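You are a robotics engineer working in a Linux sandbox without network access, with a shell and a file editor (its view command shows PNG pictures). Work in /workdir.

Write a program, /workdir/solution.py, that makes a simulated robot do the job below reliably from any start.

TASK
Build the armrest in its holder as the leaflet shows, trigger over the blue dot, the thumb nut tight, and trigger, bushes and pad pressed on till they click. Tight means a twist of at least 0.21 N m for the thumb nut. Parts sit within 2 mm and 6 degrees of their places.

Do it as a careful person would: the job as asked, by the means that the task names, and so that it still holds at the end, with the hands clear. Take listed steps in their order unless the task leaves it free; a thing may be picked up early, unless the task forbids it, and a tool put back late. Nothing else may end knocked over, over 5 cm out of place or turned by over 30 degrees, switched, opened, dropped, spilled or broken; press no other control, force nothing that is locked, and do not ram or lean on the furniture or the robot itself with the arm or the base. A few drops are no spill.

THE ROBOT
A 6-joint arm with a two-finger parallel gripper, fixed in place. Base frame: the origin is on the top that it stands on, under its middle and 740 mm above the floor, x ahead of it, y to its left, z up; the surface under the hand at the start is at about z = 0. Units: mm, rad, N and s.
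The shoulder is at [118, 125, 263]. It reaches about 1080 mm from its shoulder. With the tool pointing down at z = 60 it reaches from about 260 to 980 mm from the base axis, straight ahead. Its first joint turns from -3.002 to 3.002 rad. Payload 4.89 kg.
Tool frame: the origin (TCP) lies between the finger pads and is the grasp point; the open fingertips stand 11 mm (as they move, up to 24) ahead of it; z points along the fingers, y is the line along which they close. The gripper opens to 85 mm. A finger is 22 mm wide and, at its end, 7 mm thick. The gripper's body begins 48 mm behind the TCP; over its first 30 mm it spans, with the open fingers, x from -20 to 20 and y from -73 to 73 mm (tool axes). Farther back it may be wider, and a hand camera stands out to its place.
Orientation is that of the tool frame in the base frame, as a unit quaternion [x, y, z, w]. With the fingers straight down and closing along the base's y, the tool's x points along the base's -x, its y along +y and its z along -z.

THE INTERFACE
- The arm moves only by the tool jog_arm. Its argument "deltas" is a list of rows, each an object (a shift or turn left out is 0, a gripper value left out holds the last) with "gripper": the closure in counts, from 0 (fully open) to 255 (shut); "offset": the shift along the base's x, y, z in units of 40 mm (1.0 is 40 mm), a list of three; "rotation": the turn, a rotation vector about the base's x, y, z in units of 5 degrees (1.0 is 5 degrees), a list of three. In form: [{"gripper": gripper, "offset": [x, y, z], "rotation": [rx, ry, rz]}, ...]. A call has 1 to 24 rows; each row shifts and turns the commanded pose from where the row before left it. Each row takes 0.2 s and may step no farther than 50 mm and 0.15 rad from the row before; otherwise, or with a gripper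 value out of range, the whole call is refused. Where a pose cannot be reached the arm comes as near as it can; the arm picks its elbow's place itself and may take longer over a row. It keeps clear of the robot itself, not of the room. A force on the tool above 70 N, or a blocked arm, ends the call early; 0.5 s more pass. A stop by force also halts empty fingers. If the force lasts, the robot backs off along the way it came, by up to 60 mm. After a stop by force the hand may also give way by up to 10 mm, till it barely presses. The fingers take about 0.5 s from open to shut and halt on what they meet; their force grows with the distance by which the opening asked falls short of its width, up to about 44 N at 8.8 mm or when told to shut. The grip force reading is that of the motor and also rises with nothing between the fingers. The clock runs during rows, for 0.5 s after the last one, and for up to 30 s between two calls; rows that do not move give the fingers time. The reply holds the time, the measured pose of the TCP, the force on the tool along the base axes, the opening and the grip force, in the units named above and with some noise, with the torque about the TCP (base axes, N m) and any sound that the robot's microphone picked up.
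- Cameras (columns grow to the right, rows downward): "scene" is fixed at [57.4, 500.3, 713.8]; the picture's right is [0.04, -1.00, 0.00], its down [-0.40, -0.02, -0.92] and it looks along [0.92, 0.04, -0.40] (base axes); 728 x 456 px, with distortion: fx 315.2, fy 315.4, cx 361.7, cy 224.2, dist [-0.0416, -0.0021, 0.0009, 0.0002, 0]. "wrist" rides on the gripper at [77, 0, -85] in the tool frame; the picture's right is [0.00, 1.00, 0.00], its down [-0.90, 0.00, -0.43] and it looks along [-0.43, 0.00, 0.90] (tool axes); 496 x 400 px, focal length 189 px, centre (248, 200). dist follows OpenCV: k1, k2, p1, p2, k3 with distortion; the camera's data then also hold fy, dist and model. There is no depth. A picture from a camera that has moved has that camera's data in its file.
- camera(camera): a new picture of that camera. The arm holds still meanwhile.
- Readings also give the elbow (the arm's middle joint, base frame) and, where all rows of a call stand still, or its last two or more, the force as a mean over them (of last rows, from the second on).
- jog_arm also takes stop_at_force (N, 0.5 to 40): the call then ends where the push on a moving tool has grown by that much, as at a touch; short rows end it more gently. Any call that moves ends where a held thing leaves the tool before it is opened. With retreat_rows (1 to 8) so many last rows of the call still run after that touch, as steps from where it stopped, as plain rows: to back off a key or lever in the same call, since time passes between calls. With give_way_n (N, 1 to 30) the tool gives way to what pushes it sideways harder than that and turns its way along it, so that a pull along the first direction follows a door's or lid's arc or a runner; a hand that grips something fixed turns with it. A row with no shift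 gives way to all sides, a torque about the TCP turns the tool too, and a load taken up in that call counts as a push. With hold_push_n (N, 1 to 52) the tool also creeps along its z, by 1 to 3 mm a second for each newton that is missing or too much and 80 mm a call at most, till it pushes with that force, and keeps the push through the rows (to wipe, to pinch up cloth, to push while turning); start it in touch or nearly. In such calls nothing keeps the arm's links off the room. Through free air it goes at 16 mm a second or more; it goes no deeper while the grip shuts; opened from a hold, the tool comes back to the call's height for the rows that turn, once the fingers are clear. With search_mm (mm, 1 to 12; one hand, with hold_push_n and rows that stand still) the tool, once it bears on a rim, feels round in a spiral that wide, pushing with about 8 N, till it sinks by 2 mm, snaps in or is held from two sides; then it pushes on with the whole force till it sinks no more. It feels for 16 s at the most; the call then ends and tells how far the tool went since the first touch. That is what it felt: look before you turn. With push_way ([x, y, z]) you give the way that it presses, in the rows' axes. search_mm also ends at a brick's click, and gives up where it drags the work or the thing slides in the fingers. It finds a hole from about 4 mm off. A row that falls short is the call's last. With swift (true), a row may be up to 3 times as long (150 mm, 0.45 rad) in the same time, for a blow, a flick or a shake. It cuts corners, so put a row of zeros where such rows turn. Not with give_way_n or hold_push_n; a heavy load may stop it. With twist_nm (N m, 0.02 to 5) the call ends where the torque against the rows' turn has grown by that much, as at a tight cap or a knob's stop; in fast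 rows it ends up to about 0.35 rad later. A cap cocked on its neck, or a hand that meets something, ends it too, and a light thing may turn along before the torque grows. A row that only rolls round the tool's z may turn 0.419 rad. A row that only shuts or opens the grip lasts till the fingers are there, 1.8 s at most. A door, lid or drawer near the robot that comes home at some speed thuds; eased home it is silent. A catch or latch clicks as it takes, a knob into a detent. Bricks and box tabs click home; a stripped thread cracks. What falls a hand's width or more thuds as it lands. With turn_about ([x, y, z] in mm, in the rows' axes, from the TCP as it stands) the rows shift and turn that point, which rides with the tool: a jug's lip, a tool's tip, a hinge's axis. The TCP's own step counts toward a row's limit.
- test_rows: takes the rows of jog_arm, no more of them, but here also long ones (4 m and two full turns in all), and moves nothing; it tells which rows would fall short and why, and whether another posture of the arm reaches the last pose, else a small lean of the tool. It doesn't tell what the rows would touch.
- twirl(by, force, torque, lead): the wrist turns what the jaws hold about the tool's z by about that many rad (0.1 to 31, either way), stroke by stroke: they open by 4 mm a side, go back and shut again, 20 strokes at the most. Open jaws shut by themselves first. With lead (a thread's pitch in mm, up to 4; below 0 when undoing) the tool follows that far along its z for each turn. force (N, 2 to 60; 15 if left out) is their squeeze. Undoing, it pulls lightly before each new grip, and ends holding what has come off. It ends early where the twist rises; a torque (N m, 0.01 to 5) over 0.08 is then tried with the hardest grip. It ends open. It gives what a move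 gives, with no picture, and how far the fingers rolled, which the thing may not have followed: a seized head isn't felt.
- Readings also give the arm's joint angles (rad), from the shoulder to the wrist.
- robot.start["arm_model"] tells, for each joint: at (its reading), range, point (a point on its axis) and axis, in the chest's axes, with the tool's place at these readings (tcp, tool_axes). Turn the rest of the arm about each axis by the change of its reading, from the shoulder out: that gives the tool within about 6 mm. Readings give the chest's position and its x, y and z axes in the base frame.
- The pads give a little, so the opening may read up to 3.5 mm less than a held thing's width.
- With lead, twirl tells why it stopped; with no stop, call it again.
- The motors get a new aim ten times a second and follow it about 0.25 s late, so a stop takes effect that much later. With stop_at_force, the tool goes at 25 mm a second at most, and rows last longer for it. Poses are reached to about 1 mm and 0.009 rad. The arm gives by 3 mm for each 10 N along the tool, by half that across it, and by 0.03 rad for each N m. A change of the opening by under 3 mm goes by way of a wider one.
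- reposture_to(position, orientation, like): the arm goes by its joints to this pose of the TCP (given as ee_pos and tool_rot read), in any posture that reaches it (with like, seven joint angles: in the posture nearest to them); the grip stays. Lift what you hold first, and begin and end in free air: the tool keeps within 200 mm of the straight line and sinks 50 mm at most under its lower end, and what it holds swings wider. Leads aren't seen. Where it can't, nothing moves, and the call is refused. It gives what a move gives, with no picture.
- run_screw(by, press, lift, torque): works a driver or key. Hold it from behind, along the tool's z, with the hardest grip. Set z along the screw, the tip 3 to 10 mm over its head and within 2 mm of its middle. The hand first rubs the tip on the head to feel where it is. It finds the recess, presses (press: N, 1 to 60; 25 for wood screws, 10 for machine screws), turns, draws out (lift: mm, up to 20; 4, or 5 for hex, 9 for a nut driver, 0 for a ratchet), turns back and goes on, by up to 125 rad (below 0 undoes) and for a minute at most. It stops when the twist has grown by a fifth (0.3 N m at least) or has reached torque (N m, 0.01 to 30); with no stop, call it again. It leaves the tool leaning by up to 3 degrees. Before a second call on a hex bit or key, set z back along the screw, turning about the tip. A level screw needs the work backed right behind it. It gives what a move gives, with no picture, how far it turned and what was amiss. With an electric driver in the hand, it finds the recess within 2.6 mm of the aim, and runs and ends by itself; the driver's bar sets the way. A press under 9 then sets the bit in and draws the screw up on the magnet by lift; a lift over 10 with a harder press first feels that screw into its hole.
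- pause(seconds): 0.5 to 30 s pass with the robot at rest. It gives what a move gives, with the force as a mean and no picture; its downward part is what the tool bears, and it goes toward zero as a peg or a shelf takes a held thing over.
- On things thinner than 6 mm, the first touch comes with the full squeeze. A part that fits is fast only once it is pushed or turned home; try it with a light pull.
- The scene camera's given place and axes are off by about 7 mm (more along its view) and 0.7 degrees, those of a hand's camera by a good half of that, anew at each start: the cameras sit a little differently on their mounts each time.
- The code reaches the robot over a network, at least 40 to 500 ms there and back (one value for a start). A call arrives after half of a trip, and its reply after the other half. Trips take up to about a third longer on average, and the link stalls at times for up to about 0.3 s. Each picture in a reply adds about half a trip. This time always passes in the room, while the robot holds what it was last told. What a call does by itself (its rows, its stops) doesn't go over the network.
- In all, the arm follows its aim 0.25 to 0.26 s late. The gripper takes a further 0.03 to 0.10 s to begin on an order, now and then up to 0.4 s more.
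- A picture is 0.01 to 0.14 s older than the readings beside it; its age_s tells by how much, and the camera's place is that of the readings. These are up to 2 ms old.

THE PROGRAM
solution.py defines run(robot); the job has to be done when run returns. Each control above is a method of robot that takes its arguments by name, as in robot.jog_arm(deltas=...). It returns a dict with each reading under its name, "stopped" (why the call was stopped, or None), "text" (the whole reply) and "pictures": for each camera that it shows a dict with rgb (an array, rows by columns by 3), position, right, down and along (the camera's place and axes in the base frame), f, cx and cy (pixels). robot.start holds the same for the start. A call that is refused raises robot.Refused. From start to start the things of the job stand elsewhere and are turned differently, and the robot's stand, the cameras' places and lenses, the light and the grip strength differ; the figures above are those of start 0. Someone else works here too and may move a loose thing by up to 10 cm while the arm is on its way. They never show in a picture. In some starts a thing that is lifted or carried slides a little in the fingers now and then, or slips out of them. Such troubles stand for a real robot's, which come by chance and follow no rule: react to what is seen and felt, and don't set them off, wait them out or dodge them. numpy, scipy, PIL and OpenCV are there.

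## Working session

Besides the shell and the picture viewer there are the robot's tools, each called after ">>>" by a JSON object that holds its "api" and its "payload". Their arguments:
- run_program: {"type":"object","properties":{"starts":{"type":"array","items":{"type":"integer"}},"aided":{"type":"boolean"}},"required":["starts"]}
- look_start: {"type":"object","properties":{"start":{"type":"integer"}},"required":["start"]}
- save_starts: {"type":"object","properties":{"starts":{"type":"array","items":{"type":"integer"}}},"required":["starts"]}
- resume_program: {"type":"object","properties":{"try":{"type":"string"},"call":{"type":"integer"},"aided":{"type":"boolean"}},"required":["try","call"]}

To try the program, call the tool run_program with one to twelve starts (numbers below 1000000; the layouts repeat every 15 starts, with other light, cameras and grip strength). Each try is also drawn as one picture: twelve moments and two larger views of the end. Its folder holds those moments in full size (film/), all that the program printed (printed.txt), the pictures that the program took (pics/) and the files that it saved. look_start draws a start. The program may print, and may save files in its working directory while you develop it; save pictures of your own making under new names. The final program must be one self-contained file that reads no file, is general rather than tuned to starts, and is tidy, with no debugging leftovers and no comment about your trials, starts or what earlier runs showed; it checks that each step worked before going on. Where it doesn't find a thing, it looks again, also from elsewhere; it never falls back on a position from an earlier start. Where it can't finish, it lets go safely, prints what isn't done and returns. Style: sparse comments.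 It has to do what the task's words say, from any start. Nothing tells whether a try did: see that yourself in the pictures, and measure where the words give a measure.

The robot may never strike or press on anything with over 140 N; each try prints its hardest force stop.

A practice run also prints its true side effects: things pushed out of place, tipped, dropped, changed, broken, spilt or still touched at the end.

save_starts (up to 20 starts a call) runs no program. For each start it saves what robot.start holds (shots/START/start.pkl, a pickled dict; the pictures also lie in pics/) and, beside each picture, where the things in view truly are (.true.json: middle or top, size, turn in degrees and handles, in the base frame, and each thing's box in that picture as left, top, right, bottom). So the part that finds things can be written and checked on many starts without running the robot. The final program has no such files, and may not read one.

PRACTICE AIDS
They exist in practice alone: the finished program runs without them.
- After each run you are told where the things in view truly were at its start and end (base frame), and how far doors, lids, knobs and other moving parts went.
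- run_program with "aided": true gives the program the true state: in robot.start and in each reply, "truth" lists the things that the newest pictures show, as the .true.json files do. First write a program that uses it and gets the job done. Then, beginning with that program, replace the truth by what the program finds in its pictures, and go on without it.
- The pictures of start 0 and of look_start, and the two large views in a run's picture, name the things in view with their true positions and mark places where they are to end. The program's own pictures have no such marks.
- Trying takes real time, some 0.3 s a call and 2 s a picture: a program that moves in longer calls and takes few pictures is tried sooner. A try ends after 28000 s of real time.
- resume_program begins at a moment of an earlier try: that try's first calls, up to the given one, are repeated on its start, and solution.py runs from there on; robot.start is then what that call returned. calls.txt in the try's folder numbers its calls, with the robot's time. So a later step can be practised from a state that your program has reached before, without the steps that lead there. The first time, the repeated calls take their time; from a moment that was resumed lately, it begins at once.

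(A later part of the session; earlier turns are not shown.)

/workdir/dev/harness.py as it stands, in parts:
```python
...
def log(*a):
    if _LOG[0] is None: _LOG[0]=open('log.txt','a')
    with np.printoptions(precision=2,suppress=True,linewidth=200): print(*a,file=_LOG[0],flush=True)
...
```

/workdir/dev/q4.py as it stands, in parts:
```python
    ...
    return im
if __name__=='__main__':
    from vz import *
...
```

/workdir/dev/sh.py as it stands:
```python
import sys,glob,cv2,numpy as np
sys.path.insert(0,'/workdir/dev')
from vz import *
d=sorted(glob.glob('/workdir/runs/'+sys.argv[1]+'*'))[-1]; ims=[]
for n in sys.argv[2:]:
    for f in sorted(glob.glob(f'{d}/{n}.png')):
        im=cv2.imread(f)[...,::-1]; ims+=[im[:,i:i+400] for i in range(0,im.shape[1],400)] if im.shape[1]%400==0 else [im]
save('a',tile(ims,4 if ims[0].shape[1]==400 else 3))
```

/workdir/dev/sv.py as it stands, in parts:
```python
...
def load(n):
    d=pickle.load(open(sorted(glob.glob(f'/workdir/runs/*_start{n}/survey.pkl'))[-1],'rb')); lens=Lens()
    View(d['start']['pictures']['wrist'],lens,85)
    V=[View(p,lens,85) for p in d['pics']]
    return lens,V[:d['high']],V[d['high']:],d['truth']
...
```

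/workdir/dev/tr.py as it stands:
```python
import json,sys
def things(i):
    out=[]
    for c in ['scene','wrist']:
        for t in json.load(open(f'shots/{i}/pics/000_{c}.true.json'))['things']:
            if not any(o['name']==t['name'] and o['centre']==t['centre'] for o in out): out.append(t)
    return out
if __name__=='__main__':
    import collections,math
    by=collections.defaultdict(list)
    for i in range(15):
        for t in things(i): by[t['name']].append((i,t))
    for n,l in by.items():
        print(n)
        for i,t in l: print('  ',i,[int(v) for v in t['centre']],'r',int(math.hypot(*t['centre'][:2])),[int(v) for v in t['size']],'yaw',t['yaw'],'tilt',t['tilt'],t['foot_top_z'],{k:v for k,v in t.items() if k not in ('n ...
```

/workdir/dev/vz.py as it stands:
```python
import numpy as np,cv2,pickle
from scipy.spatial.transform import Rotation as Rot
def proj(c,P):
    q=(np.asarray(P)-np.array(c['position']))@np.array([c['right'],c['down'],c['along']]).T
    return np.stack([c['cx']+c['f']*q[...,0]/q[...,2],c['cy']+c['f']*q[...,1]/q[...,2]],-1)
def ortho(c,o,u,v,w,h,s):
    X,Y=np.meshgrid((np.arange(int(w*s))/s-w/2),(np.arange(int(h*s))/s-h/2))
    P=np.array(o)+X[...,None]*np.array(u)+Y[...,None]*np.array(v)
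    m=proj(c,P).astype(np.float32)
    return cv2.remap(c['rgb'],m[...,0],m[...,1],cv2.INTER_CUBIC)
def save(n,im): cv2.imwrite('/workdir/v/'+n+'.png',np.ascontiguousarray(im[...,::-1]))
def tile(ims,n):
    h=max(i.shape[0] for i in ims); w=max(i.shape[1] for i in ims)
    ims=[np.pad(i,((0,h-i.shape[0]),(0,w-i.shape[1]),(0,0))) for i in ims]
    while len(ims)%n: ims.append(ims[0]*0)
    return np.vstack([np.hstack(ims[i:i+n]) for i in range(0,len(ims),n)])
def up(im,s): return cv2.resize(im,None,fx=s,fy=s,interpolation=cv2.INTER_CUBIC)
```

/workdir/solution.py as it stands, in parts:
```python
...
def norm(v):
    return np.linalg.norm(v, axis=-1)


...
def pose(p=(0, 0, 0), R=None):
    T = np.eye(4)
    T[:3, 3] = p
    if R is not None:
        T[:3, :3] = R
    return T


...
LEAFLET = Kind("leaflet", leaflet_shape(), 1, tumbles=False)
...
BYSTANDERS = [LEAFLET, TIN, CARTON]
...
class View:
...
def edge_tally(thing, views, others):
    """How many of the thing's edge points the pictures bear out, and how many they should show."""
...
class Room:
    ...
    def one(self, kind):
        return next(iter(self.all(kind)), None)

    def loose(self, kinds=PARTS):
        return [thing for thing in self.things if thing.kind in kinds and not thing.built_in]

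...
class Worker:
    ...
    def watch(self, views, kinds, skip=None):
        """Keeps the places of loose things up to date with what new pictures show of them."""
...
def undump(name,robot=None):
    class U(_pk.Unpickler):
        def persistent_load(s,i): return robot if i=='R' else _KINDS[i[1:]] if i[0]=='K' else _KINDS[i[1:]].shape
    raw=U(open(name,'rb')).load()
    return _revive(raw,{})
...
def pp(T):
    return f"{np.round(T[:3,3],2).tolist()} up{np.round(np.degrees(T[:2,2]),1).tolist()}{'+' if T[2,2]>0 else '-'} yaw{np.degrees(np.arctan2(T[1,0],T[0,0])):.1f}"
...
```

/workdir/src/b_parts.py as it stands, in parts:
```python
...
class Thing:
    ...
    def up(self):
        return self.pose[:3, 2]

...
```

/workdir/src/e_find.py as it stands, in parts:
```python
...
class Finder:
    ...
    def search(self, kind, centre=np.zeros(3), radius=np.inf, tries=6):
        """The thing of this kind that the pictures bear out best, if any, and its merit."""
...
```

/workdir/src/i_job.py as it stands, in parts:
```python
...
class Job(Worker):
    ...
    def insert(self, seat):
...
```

View /workdir/v/a.png

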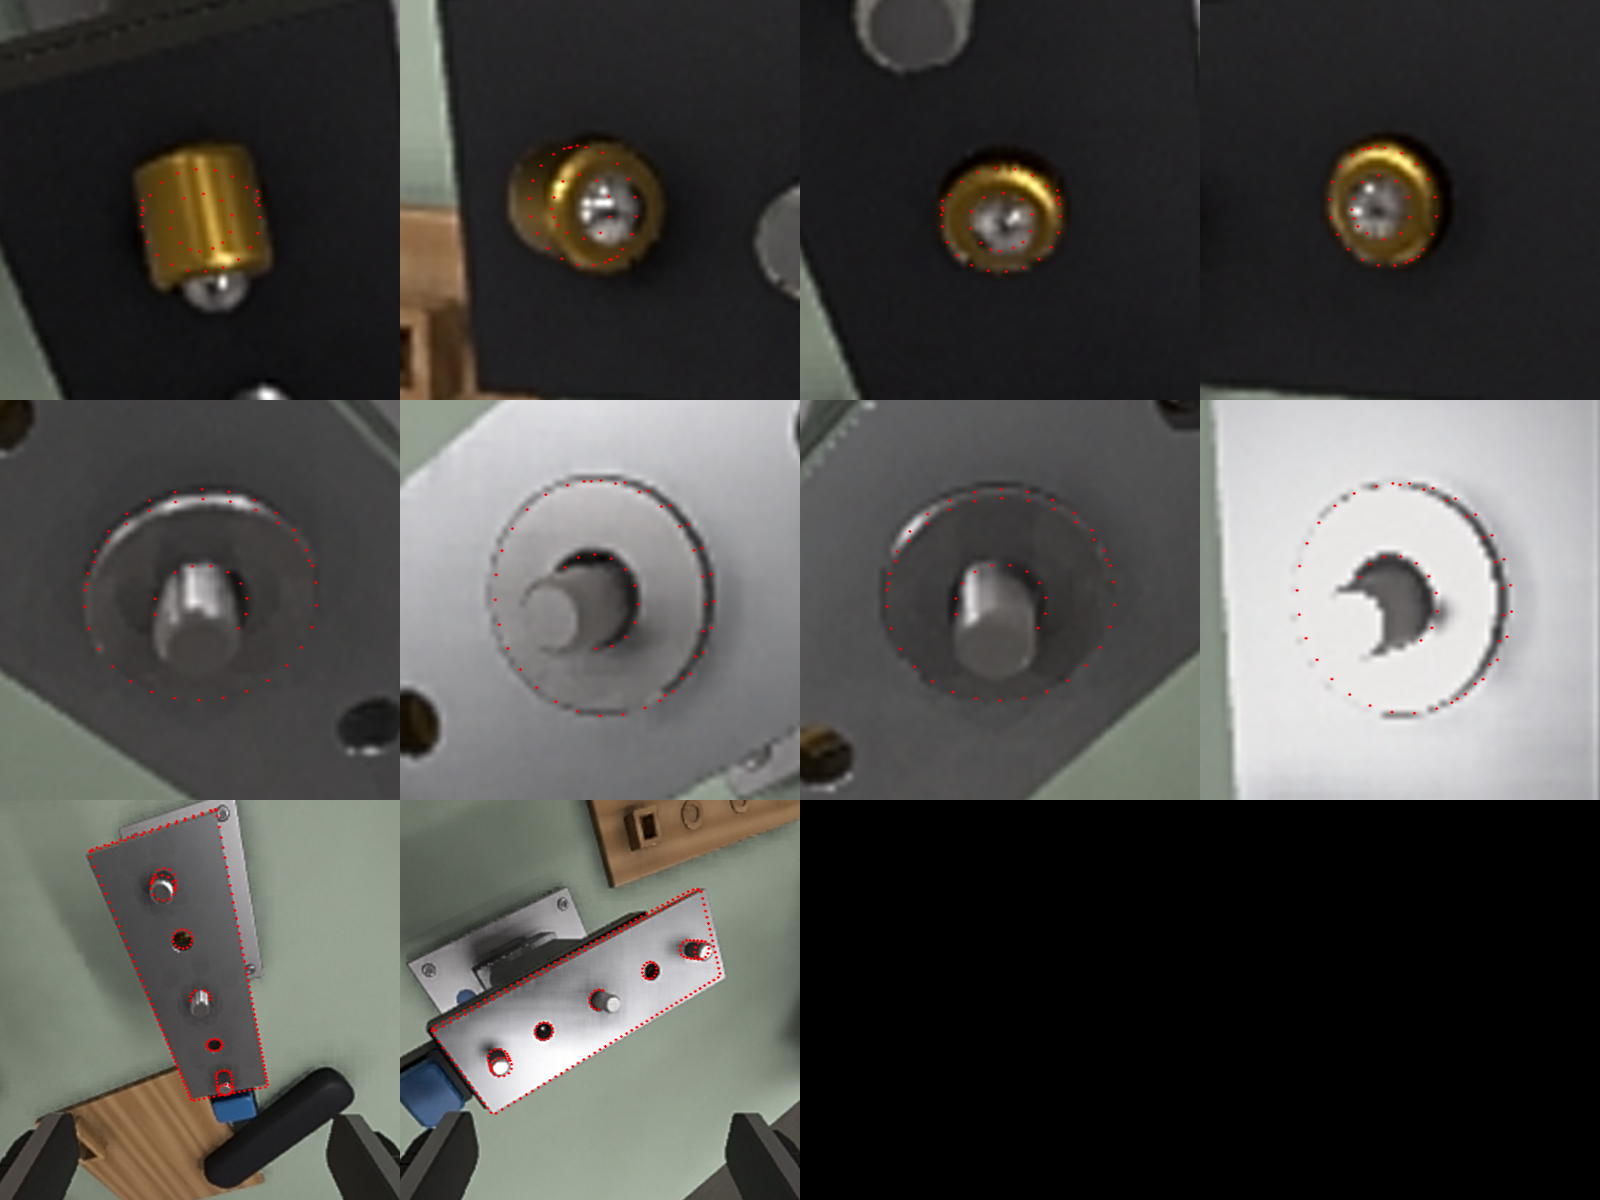

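```bash
cd /workdir && python3 - <<'E'
import re,glob,collections,numpy as np
by=collections.defaultdict(list)
for d in sorted(glob.glob('runs/026*')):
    kind=None; cur=[]
    for l in open(d+'/log.txt'):
        m=re.search(r'> take <([a-z ]*) \[',l)
        if m: kind=m.group(1); cur=[]; by[kind].append((d[-2:],cur))
        m=re.search(r'check_load View held (\[.*?\]) up(\[.*?\]).*nominal (\[.*?\]).*support ([\d.]+)',l)
        if m:
            h,n=np.array(eval(m.group(1))),np.array(eval(m.group(3))); cur.append(f'{(h-n)[0]:.1f}/{(h-n)[2]:.1f}({m.group(4)[2:]})')
for k,v in by.items():
    print(k,' | '.join(f'{s}: '+' '.join(c[:3]) for s,c in v if c))
E
grep -h search_mm runs/026*/log.txt | sed 's/.*STOP/STOP/; s/.*gf[0-9.]* *|//' | cut -c1-260 | sort | uniq -c | sort -rn | head -30
```

```text
arm pad 30: 0.4/1.2(45) | 31: -0.3/-0.7(59) | 32: 7.1/10.2(67) | 34: -0.4/-0.2(71) | 34: -0.2/0.5(41) -0.4/0.5(43) -0.1/0.4(44) | 35: 0.2/0.8(45) | 35: 0.2/0.5(42) 0.3/0.7(43) 0.3/0.8(43) | 36: -0.4/-0.6(60) | 36: -0.5/-2.8(43) -0.4/-3.0(45) -0.2/-3.2(46) | 36: -0.4/-2.3(41) -0.4/-2.3(43) -0.3/-2.3(43) | 36: 0.4/-2.2(43) 0.4/-2.2(44) 0.5/-2.2(45) | 36: -0.0/-2.5(41) -0.0/-2.5(44) -0.0/-2.5(45) | 36: 0.5/-1.7(43) 0.5/-1.7(44) 0.5/-1.7(44) | 36: -0.2/-2.2(42) -0.2/-2.2(43) -0.2/-2.1(44) | 36: -0.0/-2.1(43) 0.0/-2.1(45) -0.1/-2.1(45) | 36: 0.2/-0.2(40) 0.3/-0.1(45) 0.4/-0.0(46) | 39: 0.3/-0.7(39) 0.4/-0.7(39)
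column 30: 0.6/0.4(56) 1.0/0.5(65) | 31: 0.2/0.4(52) 0.5/0.4(62) | 32: -4.0/1.4(59) -3.9/1.5(58) | 33: 0.1/4.3(52) 0.1/4.3(54) 0.1/4.3(61) | 34: 0.2/-0.6(81) 0.4/-0.7(85) | 35: -0.3/-0.6(62) -0.3/-0.6(61) | 36: 0.5/0.6(61) 0.8/0.8(64) 0.8/0.7(61) | 39: 0.4/-0.1(55) 0.4/-0.1(62)
sleeve 30: -0.3/-1.2(73) | 30: 0.6/3.0(76) 0.4/3.2(75) | 31: 1.1/-0.6(76) 1.3/-0.7(79) | 32: 0.1/-0.7(71) | 32: -0.2/-0.3(78) -0.1/-0.3(79) | 33: 0.0/0.4(78) 0.1/0.5(76) | 34: -0.6/0.5(86) -0.6/0.5(86) | 35: -0.5/-0.3(67) -1.0/-0.3(67) | 36: 9.8/15.8(53) 10.2/16.1(64) | 39: 0.9/0.4(75) 1.0/0.4(77)
trigger 30: 0.1/1.0(67) 0.5/1.0(70) 0.5/1.0(60) | 31: 0.0/-0.0(80) | 31: -0.1/-0.2(62) -0.2/-0.2(60) | 32: 0.4/0.3(63) 0.3/0.2(49) | 33: 0.0/-0.2(64) 0.1/-0.2(64) | 34: -0.6/0.1(61) -0.8/0.1(58) | 35: 1.0/-0.1(47) 0.6/-0.2(50) | 36: -0.3/0.2(60) -0.1/0.2(52) -0.1/3.1(65) | 39: 0.9/0.6(62) 0.9/0.5(63)
ball plunger 31: -0.2/-0.4(39) -0.4/-0.5(38) | 31: -0.7/1.7(43) -0.8/1.7(46) | 32: 0.1/1.1(47) 0.0/1.1(40) | 32: -0.3/0.7(42) -0.2/0.7(42) | 33: -0.3/-0.1(54) | 33: -0.3/-0.1(45) | 33: -0.6/1.6(47) -0.7/1.6(48) | 33: 0.1/0.1(43) 0.1/0.2(43) | 34: 1.1/-0.3(42) 1.1/-0.3(46) | 34: -0.2/-0.2(49) -0.2/-0.3(45) | 35: 0.2/-0.4(40) 0.3/-0.4(36) | 35: -0.5/-0.2(43) -0.5/-0.2(40) | 36: 0.2/0.5(44) 0.2/0.5(52) | 36: 0.4/0.2(42) 0.4/0.2(44) | 39: 0.2/-0.2(49) 0.1/-0.2(52) | 39: 0.1/-0.2(45) -0.0/-0.2(44)
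glide ring 31: -0.7/0.3(64) -0.6/0.2(67) | 32: -0.2/0.1(57) -0.2/0.0(60) | 33: 0.3/-0.4(61) 0.2/-0.5(66) | 34: 0.1/0.1(66) 0.1/0.0(66) | 35: -0.1/0.2(60) -0.1/0.1(61) | 36: 0.5/-0.2(53) 0.6/-0.2(56) | 39: -0.2/0.0(61) -0.2/-0.0(64)
swivel plate 31: 0.4/-0.4(73) 0.6/-0.6(76) | 31: 0.3/0.7(80) 0.3/0.8(81) 0.4/0.8(81) | 31: 0.7/0.1(77) 0.7/0.2(78) | 31: 0.5/-0.9(80) 0.5/-0.8(80) 0.5/-0.8(80) | 31: 0.9/4.8(25) | 31: -0.1/-0.5(79) -0.0/-0.5(79) | 31: 0.7/-0.1(78) 0.8/-0.1(79) | 31: -0.3/0.1(80) -0.3/0.1(81) | 31: -0.3/0.7(81) -0.3/0.7(81) | 31: 0.2/0.2(70) 0.6/0.3(78) | 31: 0.8/-0.1(79) 0.9/-0.0(80) 1.1/-0.1(79) | 31: 0.3/-0.5(78) 0.3/-0.4(79) 0.3/-0.3(81) | 32: -0.1/0.5(80) | 32: -0.8/0.2(77) | 32: -0.6/-0.5(79) | 32: -0.9/-0.4(75) | 32: -0.8/-0.0(80) | 32: -0.3/0.3(79) | 32: -0.1/0.5(79) | 32: -0.2/0.5(80) | 33: 0.6/0.2(77) 0.6/0.4(79) | 33: 0.5/0.1(77) 0.6/0.0(81) | 33: 0.0/-0.0(79) 0.1/-0.0(79) | 33: 0.5/0.1(78) 0.5/0.1(80) | 34: 0.7/-0.0(77) 0.7/-0.0(80) | 35: 0.5/0.3(66) 0.5/0.6(67) | 36: -0.1/2.4(73) -0.1/2.4(75) | 39: 1.1/-0.5(78) 1.2/-0.6(80)
thumb nut 32: -0.8/-0.0(63) | 34: 0.6/-0.3(63) 0.5/-0.3(71) | 35: -0.0/0.5(72) | 35: -0.3/-0.2(64) -0.2/-0.1(63) | 36: 0.1/-0.5(53) 0.3/-0.4(60) | 39: 0.0/-0.1(62) 0.1/-0.1(68)
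washer 33: 0.1/-1.4(56) 0.1/-1.4(65) | 34: -0.4/-1.8(55) -0.5/-1.8(56) | 35: -0.3/-0.1(39) -0.4/-0.2(44) | 36: -0.2/-0.1(41) 0.3/-1.6(40) | 39: -0.3/0.0(51) -0.5/-0.1(44)
pad bush 34: -1.1/-1.4(67) -1.2/-1.3(68) | 34: 0.0/-0.5(77) -0.1/-0.5(80) | 35: -0.5/0.2(55) -0.7/0.1(67) | 35: -1.0/0.2(60) -1.0/0.2(66) | 36: -0.0/-0.1(67) -0.0/-0.2(66) | 36: -0.1/-0.1(66) -0.2/-0.1(75) | 39: -0.1/0.1(66) | 39: 0.3/-0.2(79) 0.2/-0.3(79) | 39: 0.2/0.3(76) 0.1/0.3(82)
      1 STOP stopped in row 2: it sank and bears again, or is held from two sides;  | mean force: [1.88, 0.08, 4.08] | the tool went since the first touch: [1.2, -0.1, -32.2] | heard: snap
      1 STOP stopped in row 2: it sank and bears again, or is held from two sides;  | mean force: [1.41, -1.99, 4.42] | the tool went since the first touch: [2.6, -1.3, -33.2] | heard: snap
      1 STOP stopped in row 2: it sank and bears again, or is held from two sides;  | mean force: [0.98, -0.13, 2.3] | the tool went since the first touch: [1.7, -0.6, -1.4] | heard: snap
      1 STOP stopped in row 2: it sank and bears again, or is held from two sides;  | mean force: [0.06, 0.89, 3.83] | the tool went since the first touch: [0.0, 0.3, -0.8] | heard: snap
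      1 STOP stopped in row 2: it sank and bears again, or is held from two sides;  | mean force: [-1.71, 0.24, 6.19] | the tool went since the first touch: [-0.3, 0.1, -1.4] | heard: snap
      1 STOP stopped in row 2: it sank and bears again, or is held from two sides;  | mean force: [-1.67, 0.44, 5.04] | the tool went since the first touch: [-0.2, -0.3, -0.8] | heard: snap
      1 STOP stopped in row 2: it sank and bears again, or is held from two sides;  | mean force: [-1.49, -0.24, 7.05] | the tool went since the first touch: [0.4, -0.4, -12.7] | heard: snap
      1 STOP stopped in row 2: it sank and bears again, or is held from two sides;  | mean force: [-0.89, 1.11, 4.21] | the tool went since the first touch: [-0.4, -0.1, -10.1]
      1 STOP stopped in row 2: it sank and bears again, or is held from two sides;  | mean force: [-0.63, 0.49, 7.47] | the tool went since the first touch: [0.3, -0.6, -8.1] | heard: snap
      1 STOP stopped in row 2: it sank and bears again, or is held from two sides;  | mean force: [-0.38, -0.38, 4.37] | the tool went since the first touch: [-2.0, -1.1, 0.1]
      1  mean force: [0.97, -0.43, 4.61] | the tool went since the first touch: [0.1, 0.8, -0.9]
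      1  mean force: [0.35, 1.31, 4.0] | the tool went since the first touch: [0.5, 1.2, -0.3]
      1  mean force: [0.29, -0.09, 6.4] | the tool went since the first touch: [-2.4, 0.1, 0.0]
      1  mean force: [0.13, 0.13, 6.33] | the tool went since the first touch: [-2.3, -0.5, 0.1]
      1  mean force: [0.11, 0.11, 6.36] | the tool went since the first touch: [-1.7, -0.2, 0.1]
      1  mean force: [0.1, 0.23, 6.4] | the tool went since the first touch: [-2.6, -0.2, 0.1]
      1  mean force: [0.07, 0.31, 6.35] | the tool went since the first touch: [-2.0, 0.2, 0.1]
      1  mean force: [0.06, 0.05, 6.34] | the tool went since the first touch: [-2.3, -0.2, 0.1]
      1  mean force: [0.03, 0.15, 6.33] | the tool went since the first touch: [-2.2, 0.1, 0.0]
      1  mean force: [-1.55, -0.23, 7.87] | the tool went since the first touch: [0.6, -1.7, 0.1]
      1  mean force: [-1.42, -0.11, 7.92] | the tool went since the first touch: [1.0, -2.5, -1.0]
      1  mean force: [-0.95, 0.03, 6.28] | the tool went since the first touch: [-2.1, -0.3, 0.1]
      1  mean force: [-0.9, 0.17, 6.31] | the tool went since the first touch: [-2.3, 0.1, 0.1]
      1  mean force: [-0.7, 0.13, 6.33] | the tool went since the first touch: [-2.1, -0.3, 0.1]
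      1  mean force: [-0.65, 0.25, 6.33] | the tool went since the first touch: [-2.4, -0.6, 0.1]
      1  mean force: [-0.62, 0.4, 6.35] | the tool went since the first touch: [-2.3, 0.0, 0.0]
      1  mean force: [-0.59, 0.27, 6.36] | the tool went since the first touch: [-2.3, -0.2, 0.1]
      1  mean force: [-0.58, 0.23, 6.43] | the tool went since the first touch: [-1.9, -0.2, 0.0]
      1  mean force: [-0.57, -0.14, 4.7] | the tool went since the first touch: [-0.7, -1.9, 0.1]
      1  mean force: [-0.5, 0.31, 6.36] | the tool went since the first touch: [-2.0, -0.8, 0.1]
```

```bash
cd /workdir && ls runs/026_start33/pics | tail -60 | grep png | tr '\n' ' '; grep -n -e '^93[7-9]' -e '^94[0-5]' runs/026_start33/calls.txt | cut -c1-150; ls runs/026_start33/film; grep -c camera runs/026_start33/log.txt
```

```text
933_wrist.png 935_wrist.png 937_wrist.png 939_wrist.png 941_wrist.png 943_wrist.png 945_wrist.png 947_wrist.png 949_wrist.png 952_wrist.png 954_wrist.png 956_wrist.png 959_wrist.png 962_wrist.png 964_wrist.png 967_wrist.png 970_wrist.png 972_wrist.png 974_wrist.png 976_wrist.png 978_wrist.png 980_wrist.png 982_wrist.png 984_wrist.png 986_wrist.png 988_wrist.png 990_wrist.png 992_wrist.png 994_wrist.png 996_wrist.png 937:937 1738.1 s jog_arm
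938:938 1738.2 s camera
939:939 1744.1 s jog_arm
940:940 1749.7 s jog_arm
941:941 1752.4 s jog_arm
942:942 1753.5 s jog_arm
943:943 1753.7 s camera
944:944 1757.2 s jog_arm
945:945 1757.4 s camera
00_0s.png
01_46s.png
02_138s.png
03_198s.png
04_283s.png
05_463s.png
06_637s.png
07_982s.png
08_1156s.png
09_1353s.png
10_1672s.png
11_1866s.png
349
```

```bash
cd /workdir && python3 - <<'E'
import sys; sys.path.insert(0,'dev')
from vz import *
import cv2
d='runs/026_start33/pics/'
ims=[cv2.imread(d+f'{n}_wrist.png')[...,::-1] for n in (935,937,939,941,943,945)]
save('a',tile(ims,3))
E
python3 - <<'E'
import sys; sys.path.insert(0,'/workdir/dev'); import os; os.chdir('/workdir')
from tr import things
for t in things(3):
    if any(k in t['name'] for k in ('leaf','tin','cart','board')): print(t['name'],t['centre'],t['size'],t['yaw'])
E
```

```text
grease tin [495.0, -467.0, 36.0] [89.0, 89.0, 72.0] -135.0
leaflet [751.0, -197.0, 133.0] [420.0, 193.0, 265.0] -135.0
small parts board [449.0, -143.0, 15.0] [250.0, 230.0, 29.0] -140.0
```

View /workdir/v/a.png

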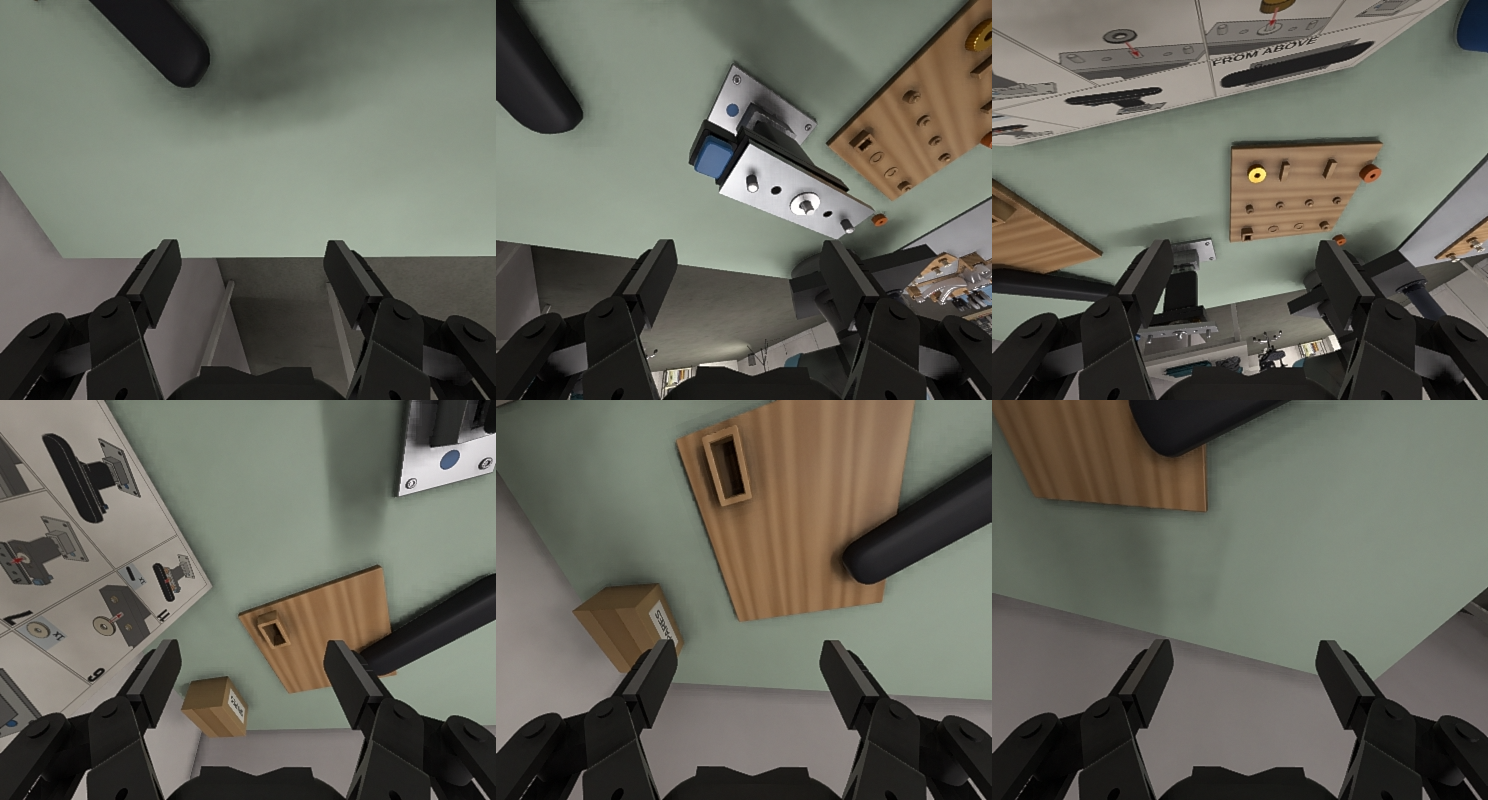

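```bash
cd /workdir && cat > dev/r1.py <<'E'
import sys,glob,json; sys.path.insert(0,'/workdir')
import solution as S
from solution import *
S.log=lambda *a:None
def loadview(f,lens,width=85.4):
    j=json.load(open(f[:-4]+'.json')); j['rgb']=cv2.imread(f)[...,::-1].copy(); return View(j,lens,width)
if __name__=='__main__':
    d='/workdir/runs/026_start33/'
    w=undump(d+'ck_501.pkl')
    L=w.room.one(LEAFLET); print(pp(L.pose))
    fs=sorted(glob.glob(d+'pics/*_wrist.png'),key=lambda f:int(f.split('/')[-1].split('_')[0]))
    for f in fs:
        n=int(f.split('/')[-1].split('_')[0])
        if n<560: continue
        v=loadview(f,w.lens); before={t:t.pose.copy() for t in w.room.loose(BYSTANDERS)}; tal=edge_tally(L,[v],w.room.things)
        w.watch([v],BYSTANDERS)
        for t,T in before.items():
            if norm(t.pose[:3,3]-T[:3,3])>0.5: print(n,t.kind.name,pp(t.pose),np.round(tal,1))
E
python3 dev/r1.py; for c in 42 165 232 325; do python3 -c "
import sys; sys.path.insert(0,'/workdir')
from solution import *
w=undump('runs/026_start33/ck_$c.pkl'); print([pp(t.pose) for t in w.room.loose(BYSTANDERS)])"; done
```

```text
[750.91, -205.61, -0.0] up[-0.0, 0.0]+ yaw-135.1
563 leaflet [748.43, -210.89, -0.0] up[-0.0, 0.0]+ yaw-135.0 [13.2 36. ]
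589 leaflet [757.56, -206.76, 0.0] up[-0.0, 0.0]+ yaw-139.8 [16.1 65. ]
611 leaflet [760.06, -203.05, 0.0] up[-0.0, 0.0]+ yaw-139.1 [11.3 32. ]
615 leaflet [755.18, -204.96, 0.0] up[-0.0, 0.0]+ yaw-136.8 [17. 38.]
617 leaflet [750.74, -206.15, 0.0] up[0.0, 0.0]+ yaw-136.3 [17.2 48. ]
626 leaflet [777.85, -221.6, 0.0] up[-0.0, -0.0]+ yaw-128.0 [ 8.5 56. ]
636 leaflet [773.59, -223.14, 0.0] up[-0.0, -0.0]+ yaw-128.0 [ 1.6 36. ]
638 leaflet [775.0, -218.45, 0.0] up[0.0, -0.0]+ yaw-128.0 [ 8.2 49. ]
640 leaflet [775.7, -215.05, 0.0] up[0.0, -0.0]+ yaw-127.7 [ 7.4 49. ]
640 grease tin [495.15, -467.45, 0.0] up[-0.0, 0.0]+ yaw56.4 [ 7.4 49. ]
647 grease tin [496.56, -468.8, 0.0] up[-0.0, 0.0]+ yaw49.4 [0. 0.]
655 leaflet [774.28, -217.77, 0.0] up[-0.0, -0.0]+ yaw-127.8 [18.2 57. ]
672 leaflet [780.78, -218.23, 0.0] up[-0.0, -0.0]+ yaw-128.0 [ 8.9 31. ]
681 leaflet [776.28, -219.99, 0.0] up[-0.0, -0.0]+ yaw-127.7 [ 8.8 55. ]
684 leaflet [774.83, -216.02, 0.0] up[-0.0, -0.0]+ yaw-126.8 [15.7 40. ]
686 leaflet [774.25, -217.41, 0.0] up[-0.0, -0.0]+ yaw-127.9 [18.2 55. ]
691 leaflet [773.88, -212.85, 0.0] up[-0.0, -0.0]+ yaw-127.0 [10.9 28. ]
691 grease tin [496.04, -467.33, 0.0] up[-0.0, 0.0]+ yaw49.7 [10.9 28. ]
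693 leaflet [778.59, -218.57, 0.0] up[-0.0, -0.0]+ yaw-128.0 [17.4 49. ]
695 leaflet [782.43, -222.49, 0.0] up[-0.0, -0.0]+ yaw-128.0 [20.5 53. ]
695 grease tin [496.68, -470.04, 0.0] up[-0.0, 0.0]+ yaw43.2 [20.5 53. ]
705 leaflet [784.4, -220.35, 0.0] up[-0.0, -0.0]+ yaw-128.5 [28.4 68. ]
708 leaflet [780.8, -220.68, 0.0] up[-0.0, -0.0]+ yaw-127.9 [ 3.7 25. ]
710 leaflet [779.9, -224.0, 0.0] up[-0.0, -0.0]+ yaw-128.2 [17. 34.]
710 grease tin [494.74, -470.89, 0.0] up[-0.0, 0.0]+ yaw41.1 [17. 34.]
712 leaflet [776.4, -222.27, 0.0] up[-0.0, -0.0]+ yaw-128.0 [ 0.9 35. ]
715 leaflet [777.73, -218.86, 0.0] up[-0.0, -0.0]+ yaw-128.0 [ 9.2 38. ]
718 leaflet [775.76, -214.7, 0.0] up[-0.0, -0.0]+ yaw-127.6 [ 9.7 55. ]
718 grease tin [495.21, -467.39, 0.0] up[-0.0, 0.0]+ yaw40.8 [ 9.7 55. ]
720 leaflet [781.38, -216.3, 0.0] up[-0.0, -0.0]+ yaw-128.2 [19.3 46. ]
720 grease tin [497.62, -468.52, 0.0] up[-0.0, 0.0]+ yaw39.7 [19.3 46. ]
724 leaflet [778.51, -218.18, 0.0] up[-0.0, -0.0]+ yaw-128.0 [22. 49.]
724 grease tin [496.24, -469.02, 0.0] up[-0.0, 0.0]+ yaw43.0 [22. 49.]
734 leaflet [775.75, -218.49, -0.0] up[-0.0, -0.0]+ yaw-127.7 [17.6 67. ]
736 leaflet [779.2, -216.37, -0.0] up[-0.0, -0.0]+ yaw-128.0 [ 3.9 37. ]
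761 leaflet [779.05, -220.12, -0.0] up[-0.0, -0.0]+ yaw-128.0 [11.7 26. ]
774 leaflet [780.96, -219.04, -0.0] up[-0.0, -0.0]+ yaw-128.8 [11.7 45. ]
774 grease tin [495.25, -468.13, -0.0] up[0.0, 0.0]+ yaw47.8 [11.7 45. ]
776 carton [1118.37, 155.64, -0.0] up[-0.0, -0.0]+ yaw49.1 [ 9.1 45. ]
780 carton [1119.36, 152.74, -0.0] up[-0.0, -0.0]+ yaw49.3 [0. 0.]
782 carton [1117.74, 154.17, -0.0] up[0.0, -0.0]+ yaw49.0 [0. 0.]
786 leaflet [782.44, -221.78, 0.0] up[-0.0, -0.0]+ yaw-127.9 [30.4 76. ]
790 leaflet [783.24, -219.21, 0.0] up[-0.0, -0.0]+ yaw-128.0 [ 7.6 36. ]
793 leaflet [782.72, -214.7, 0.0] up[-0.0, -0.0]+ yaw-128.0 [ 0.4 33. ]
795 leaflet [785.78, -216.2, 0.0] up[-0.0, -0.0]+ yaw-128.1 [ 2. 35.]
804 leaflet [782.66, -214.07, 0.0] up[-0.0, -0.0]+ yaw-128.1 [ 0.1 31. ]
819 carton [1118.46, 155.32, -0.0] up[0.0, -0.0]+ yaw49.1 [2.1 8. ]
823 leaflet [778.44, -216.84, 0.0] up[-0.0, -0.0]+ yaw-128.4 [11.5 49. ]
826 leaflet [776.92, -214.49, 0.0] up[-0.0, -0.0]+ yaw-128.0 [ 9.7 49. ]
831 leaflet [774.99, -215.92, -0.0] up[-0.0, -0.0]+ yaw-128.1 [17.4 47. ]
846 leaflet [776.04, -213.69, 0.0] up[-0.0, -0.0]+ yaw-127.6 [35.8 71. ]
856 grease tin [497.06, -468.82, -0.0] up[0.0, 0.0]+ yaw48.1 [0. 0.]
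858 leaflet [782.62, -222.7, 0.0] up[-0.0, -0.0]+ yaw-128.0 [21.2 49. ]
879 leaflet [796.08, -185.96, 0.0] up[-0.0, 0.0]+ yaw-128.1 [ 6.3 45. ]
881 leaflet [799.8, -190.65, 0.0] up[-0.0, 0.0]+ yaw-128.1 [12.4 52. ]
886 leaflet [801.88, -190.31, 0.0] up[-0.0, -0.0]+ yaw-127.8 [23.8 77. ]
907 leaflet [788.81, -204.87, 0.0] up[-0.0, -0.0]+ yaw-128.2 [10.6 52. ]
909 grease tin [495.04, -467.22, -0.0] up[0.0, 0.0]+ yaw49.9 [12.3 54. ]
917 grease tin [496.91, -468.49, -0.0] up[-0.0, 0.0]+ yaw51.2 [0. 0.]
919 leaflet [788.93, -207.41, 0.0] up[-0.0, -0.0]+ yaw-128.0 [18. 69.]
922 leaflet [784.81, -208.96, 0.0] up[-0.0, -0.0]+ yaw-127.8 [ 2.7 45. ]
925 leaflet [775.25, -214.37, 0.0] up[-0.0, -0.0]+ yaw-128.2 [ 7.9 51. ]
925 grease tin [494.88, -467.3, -0.0] up[-0.0, 0.0]+ yaw51.5 [ 7.9 51. ]
927 leaflet [781.02, -216.18, 0.0] up[-0.0, -0.0]+ yaw-128.3 [17.5 46. ]
931 leaflet [778.61, -218.57, 0.0] up[-0.0, -0.0]+ yaw-128.0 [25.7 48. ]
931 grease tin [496.05, -469.35, -0.0] up[-0.0, 0.0]+ yaw44.7 [25.7 48. ]
941 leaflet [779.26, -216.36, 0.0] up[-0.0, -0.0]+ yaw-128.0 [12.9 37. ]
947 leaflet [777.8, -220.14, 0.0] up[-0.0, -0.0]+ yaw-126.8 [14.4 47. ]
947 carton [1117.8, 154.96, -0.0] up[0.0, -0.0]+ yaw48.9 [14.4 47. ]
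954 leaflet [780.32, -220.66, 0.0] up[-0.0, -0.0]+ yaw-127.6 [ 7.7 34. ]
956 leaflet [777.8, -216.37, 0.0] up[-0.0, -0.0]+ yaw-127.0 [11.4 59. ]
972 grease tin [496.87, -468.94, -0.0] up[0.0, 0.0]+ yaw44.9 [0. 0.]
974 leaflet [782.53, -222.57, 0.0] up[-0.0, -0.0]+ yaw-127.9 [19. 47.]
994 leaflet [807.9, -171.12, 0.0] up[0.0, -0.0]+ yaw-128.0 [ 6.7 45. ]
996 leaflet [812.92, -174.19, 0.0] up[0.0, 0.0]+ yaw-128.0 [ 8.4 50. ]
1001 leaflet [787.01, -226.19, 0.0] up[-0.0, -0.0]+ yaw-123.5 [10.2 68. ]
1003 leaflet [787.58, -231.95, 0.0] up[-0.0, -0.0]+ yaw-123.5 [ 6.6 29. ]
1018 leaflet [789.64, -228.23, 0.0] up[0.0, 0.0]+ yaw-124.0 [20.4 74. ]
1018 grease tin [495.78, -468.24, -0.0] up[0.0, 0.0]+ yaw43.7 [20.4 74. ]
1031 leaflet [785.73, -229.09, 0.0] up[-0.0, -0.0]+ yaw-123.3 [16.1 55. ]
1035 leaflet [787.42, -232.4, 0.0] up[-0.0, -0.0]+ yaw-122.9 [15.9 34. ]
1037 grease tin [493.54, -468.89, -0.0] up[0.0, 0.0]+ yaw47.2 [13.7 46. ]
1041 leaflet [787.26, -229.17, 0.0] up[-0.0, -0.0]+ yaw-123.5 [12.4 80. ]
['[757.45, -222.49, -0.0] up[0.0, 0.0]+ yaw-136.0', '[1118.26, 154.95, -0.0] up[-0.0, 0.0]+ yaw49.1', '[496.52, -469.4, 0.0] up[-0.0, 0.0]+ yaw56.0']
['[755.31, -200.98, -0.0] up[0.0, 0.0]+ yaw-135.0', '[1121.37, 156.86, -0.0] up[-0.0, 0.0]+ yaw49.1', '[496.52, -469.4, 0.0] up[-0.0, 0.0]+ yaw56.0']
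['[759.75, -200.29, -0.0] up[0.0, 0.0]+ yaw-135.1', '[1118.38, 154.7, -0.0] up[0.0, 0.0]+ yaw49.5', '[496.52, -469.4, 0.0] up[-0.0, 0.0]+ yaw56.0']
['[760.07, -200.99, -0.0] up[-0.0, -0.0]+ yaw-135.1', '[1118.38, 154.7, -0.0] up[0.0, 0.0]+ yaw49.5', '[496.52, -469.4, 0.0] up[-0.0, 0.0]+ yaw56.0']
```

```bash
cd /workdir && ls runs/026_start36/o*recog* | tail -14 | xargs -n1 basename | tr '\n' ' '; python3 dev/sh.py 026_start36 'o5[0-9]*_recog'; python3 dev/tr.py | grep -A3 'arm pad'; cat dev/vz.py
```

```text
o267_recog.png o298_recog.png o329_recog.png o363_recog.png o399_recog.png o434_recog.png o458_recog.png o462_recog.png o540_recog.png o616_recog.png o691_recog.png o768_recog.png o847_recog.png o926_recog.png soft arm pad
   0 [909, 195, 24] r 929 [220, 56, 29] yaw -75.0 tilt 10 [-1.0, 49.0] 
   1 [1080, -23, 27] r 1080 [220, 56, 29] yaw -61.0 tilt 0 [12.0, 41.0] 
   2 [1077, 294, 23] r 1116 [220, 56, 29] yaw -41.0 tilt 6 [-1.0, 47.0] 
import numpy as np,cv2,pickle
from scipy.spatial.transform import Rotation as Rot
def proj(c,P):
    q=(np.asarray(P)-np.array(c['position']))@np.array([c['right'],c['down'],c['along']]).T
    return np.stack([c['cx']+c['f']*q[...,0]/q[...,2],c['cy']+c['f']*q[...,1]/q[...,2]],-1)
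def ortho(c,o,u,v,w,h,s):
    X,Y=np.meshgrid((np.arange(int(w*s))/s-w/2),(np.arange(int(h*s))/s-h/2))
    P=np.array(o)+X[...,None]*np.array(u)+Y[...,None]*np.array(v)
    m=proj(c,P).astype(np.float32)
    return cv2.remap(c['rgb'],m[...,0],m[...,1],cv2.INTER_CUBIC)
def save(n,im): cv2.imwrite('/workdir/v/'+n+'.png',np.ascontiguousarray(im[...,::-1]))
def tile(ims,n):
    h=max(i.shape[0] for i in ims); w=max(i.shape[1] for i in ims)
    ims=[np.pad(i,((0,h-i.shape[0]),(0,w-i.shape[1]),(0,0))) for i in ims]
    while len(ims)%n: ims.append(ims[0]*0)
    return np.vstack([np.hstack(ims[i:i+n]) for i in range(0,len(ims),n)])
def up(im,s): return cv2.resize(im,None,fx=s,fy=s,interpolation=cv2.INTER_CUBIC)
```

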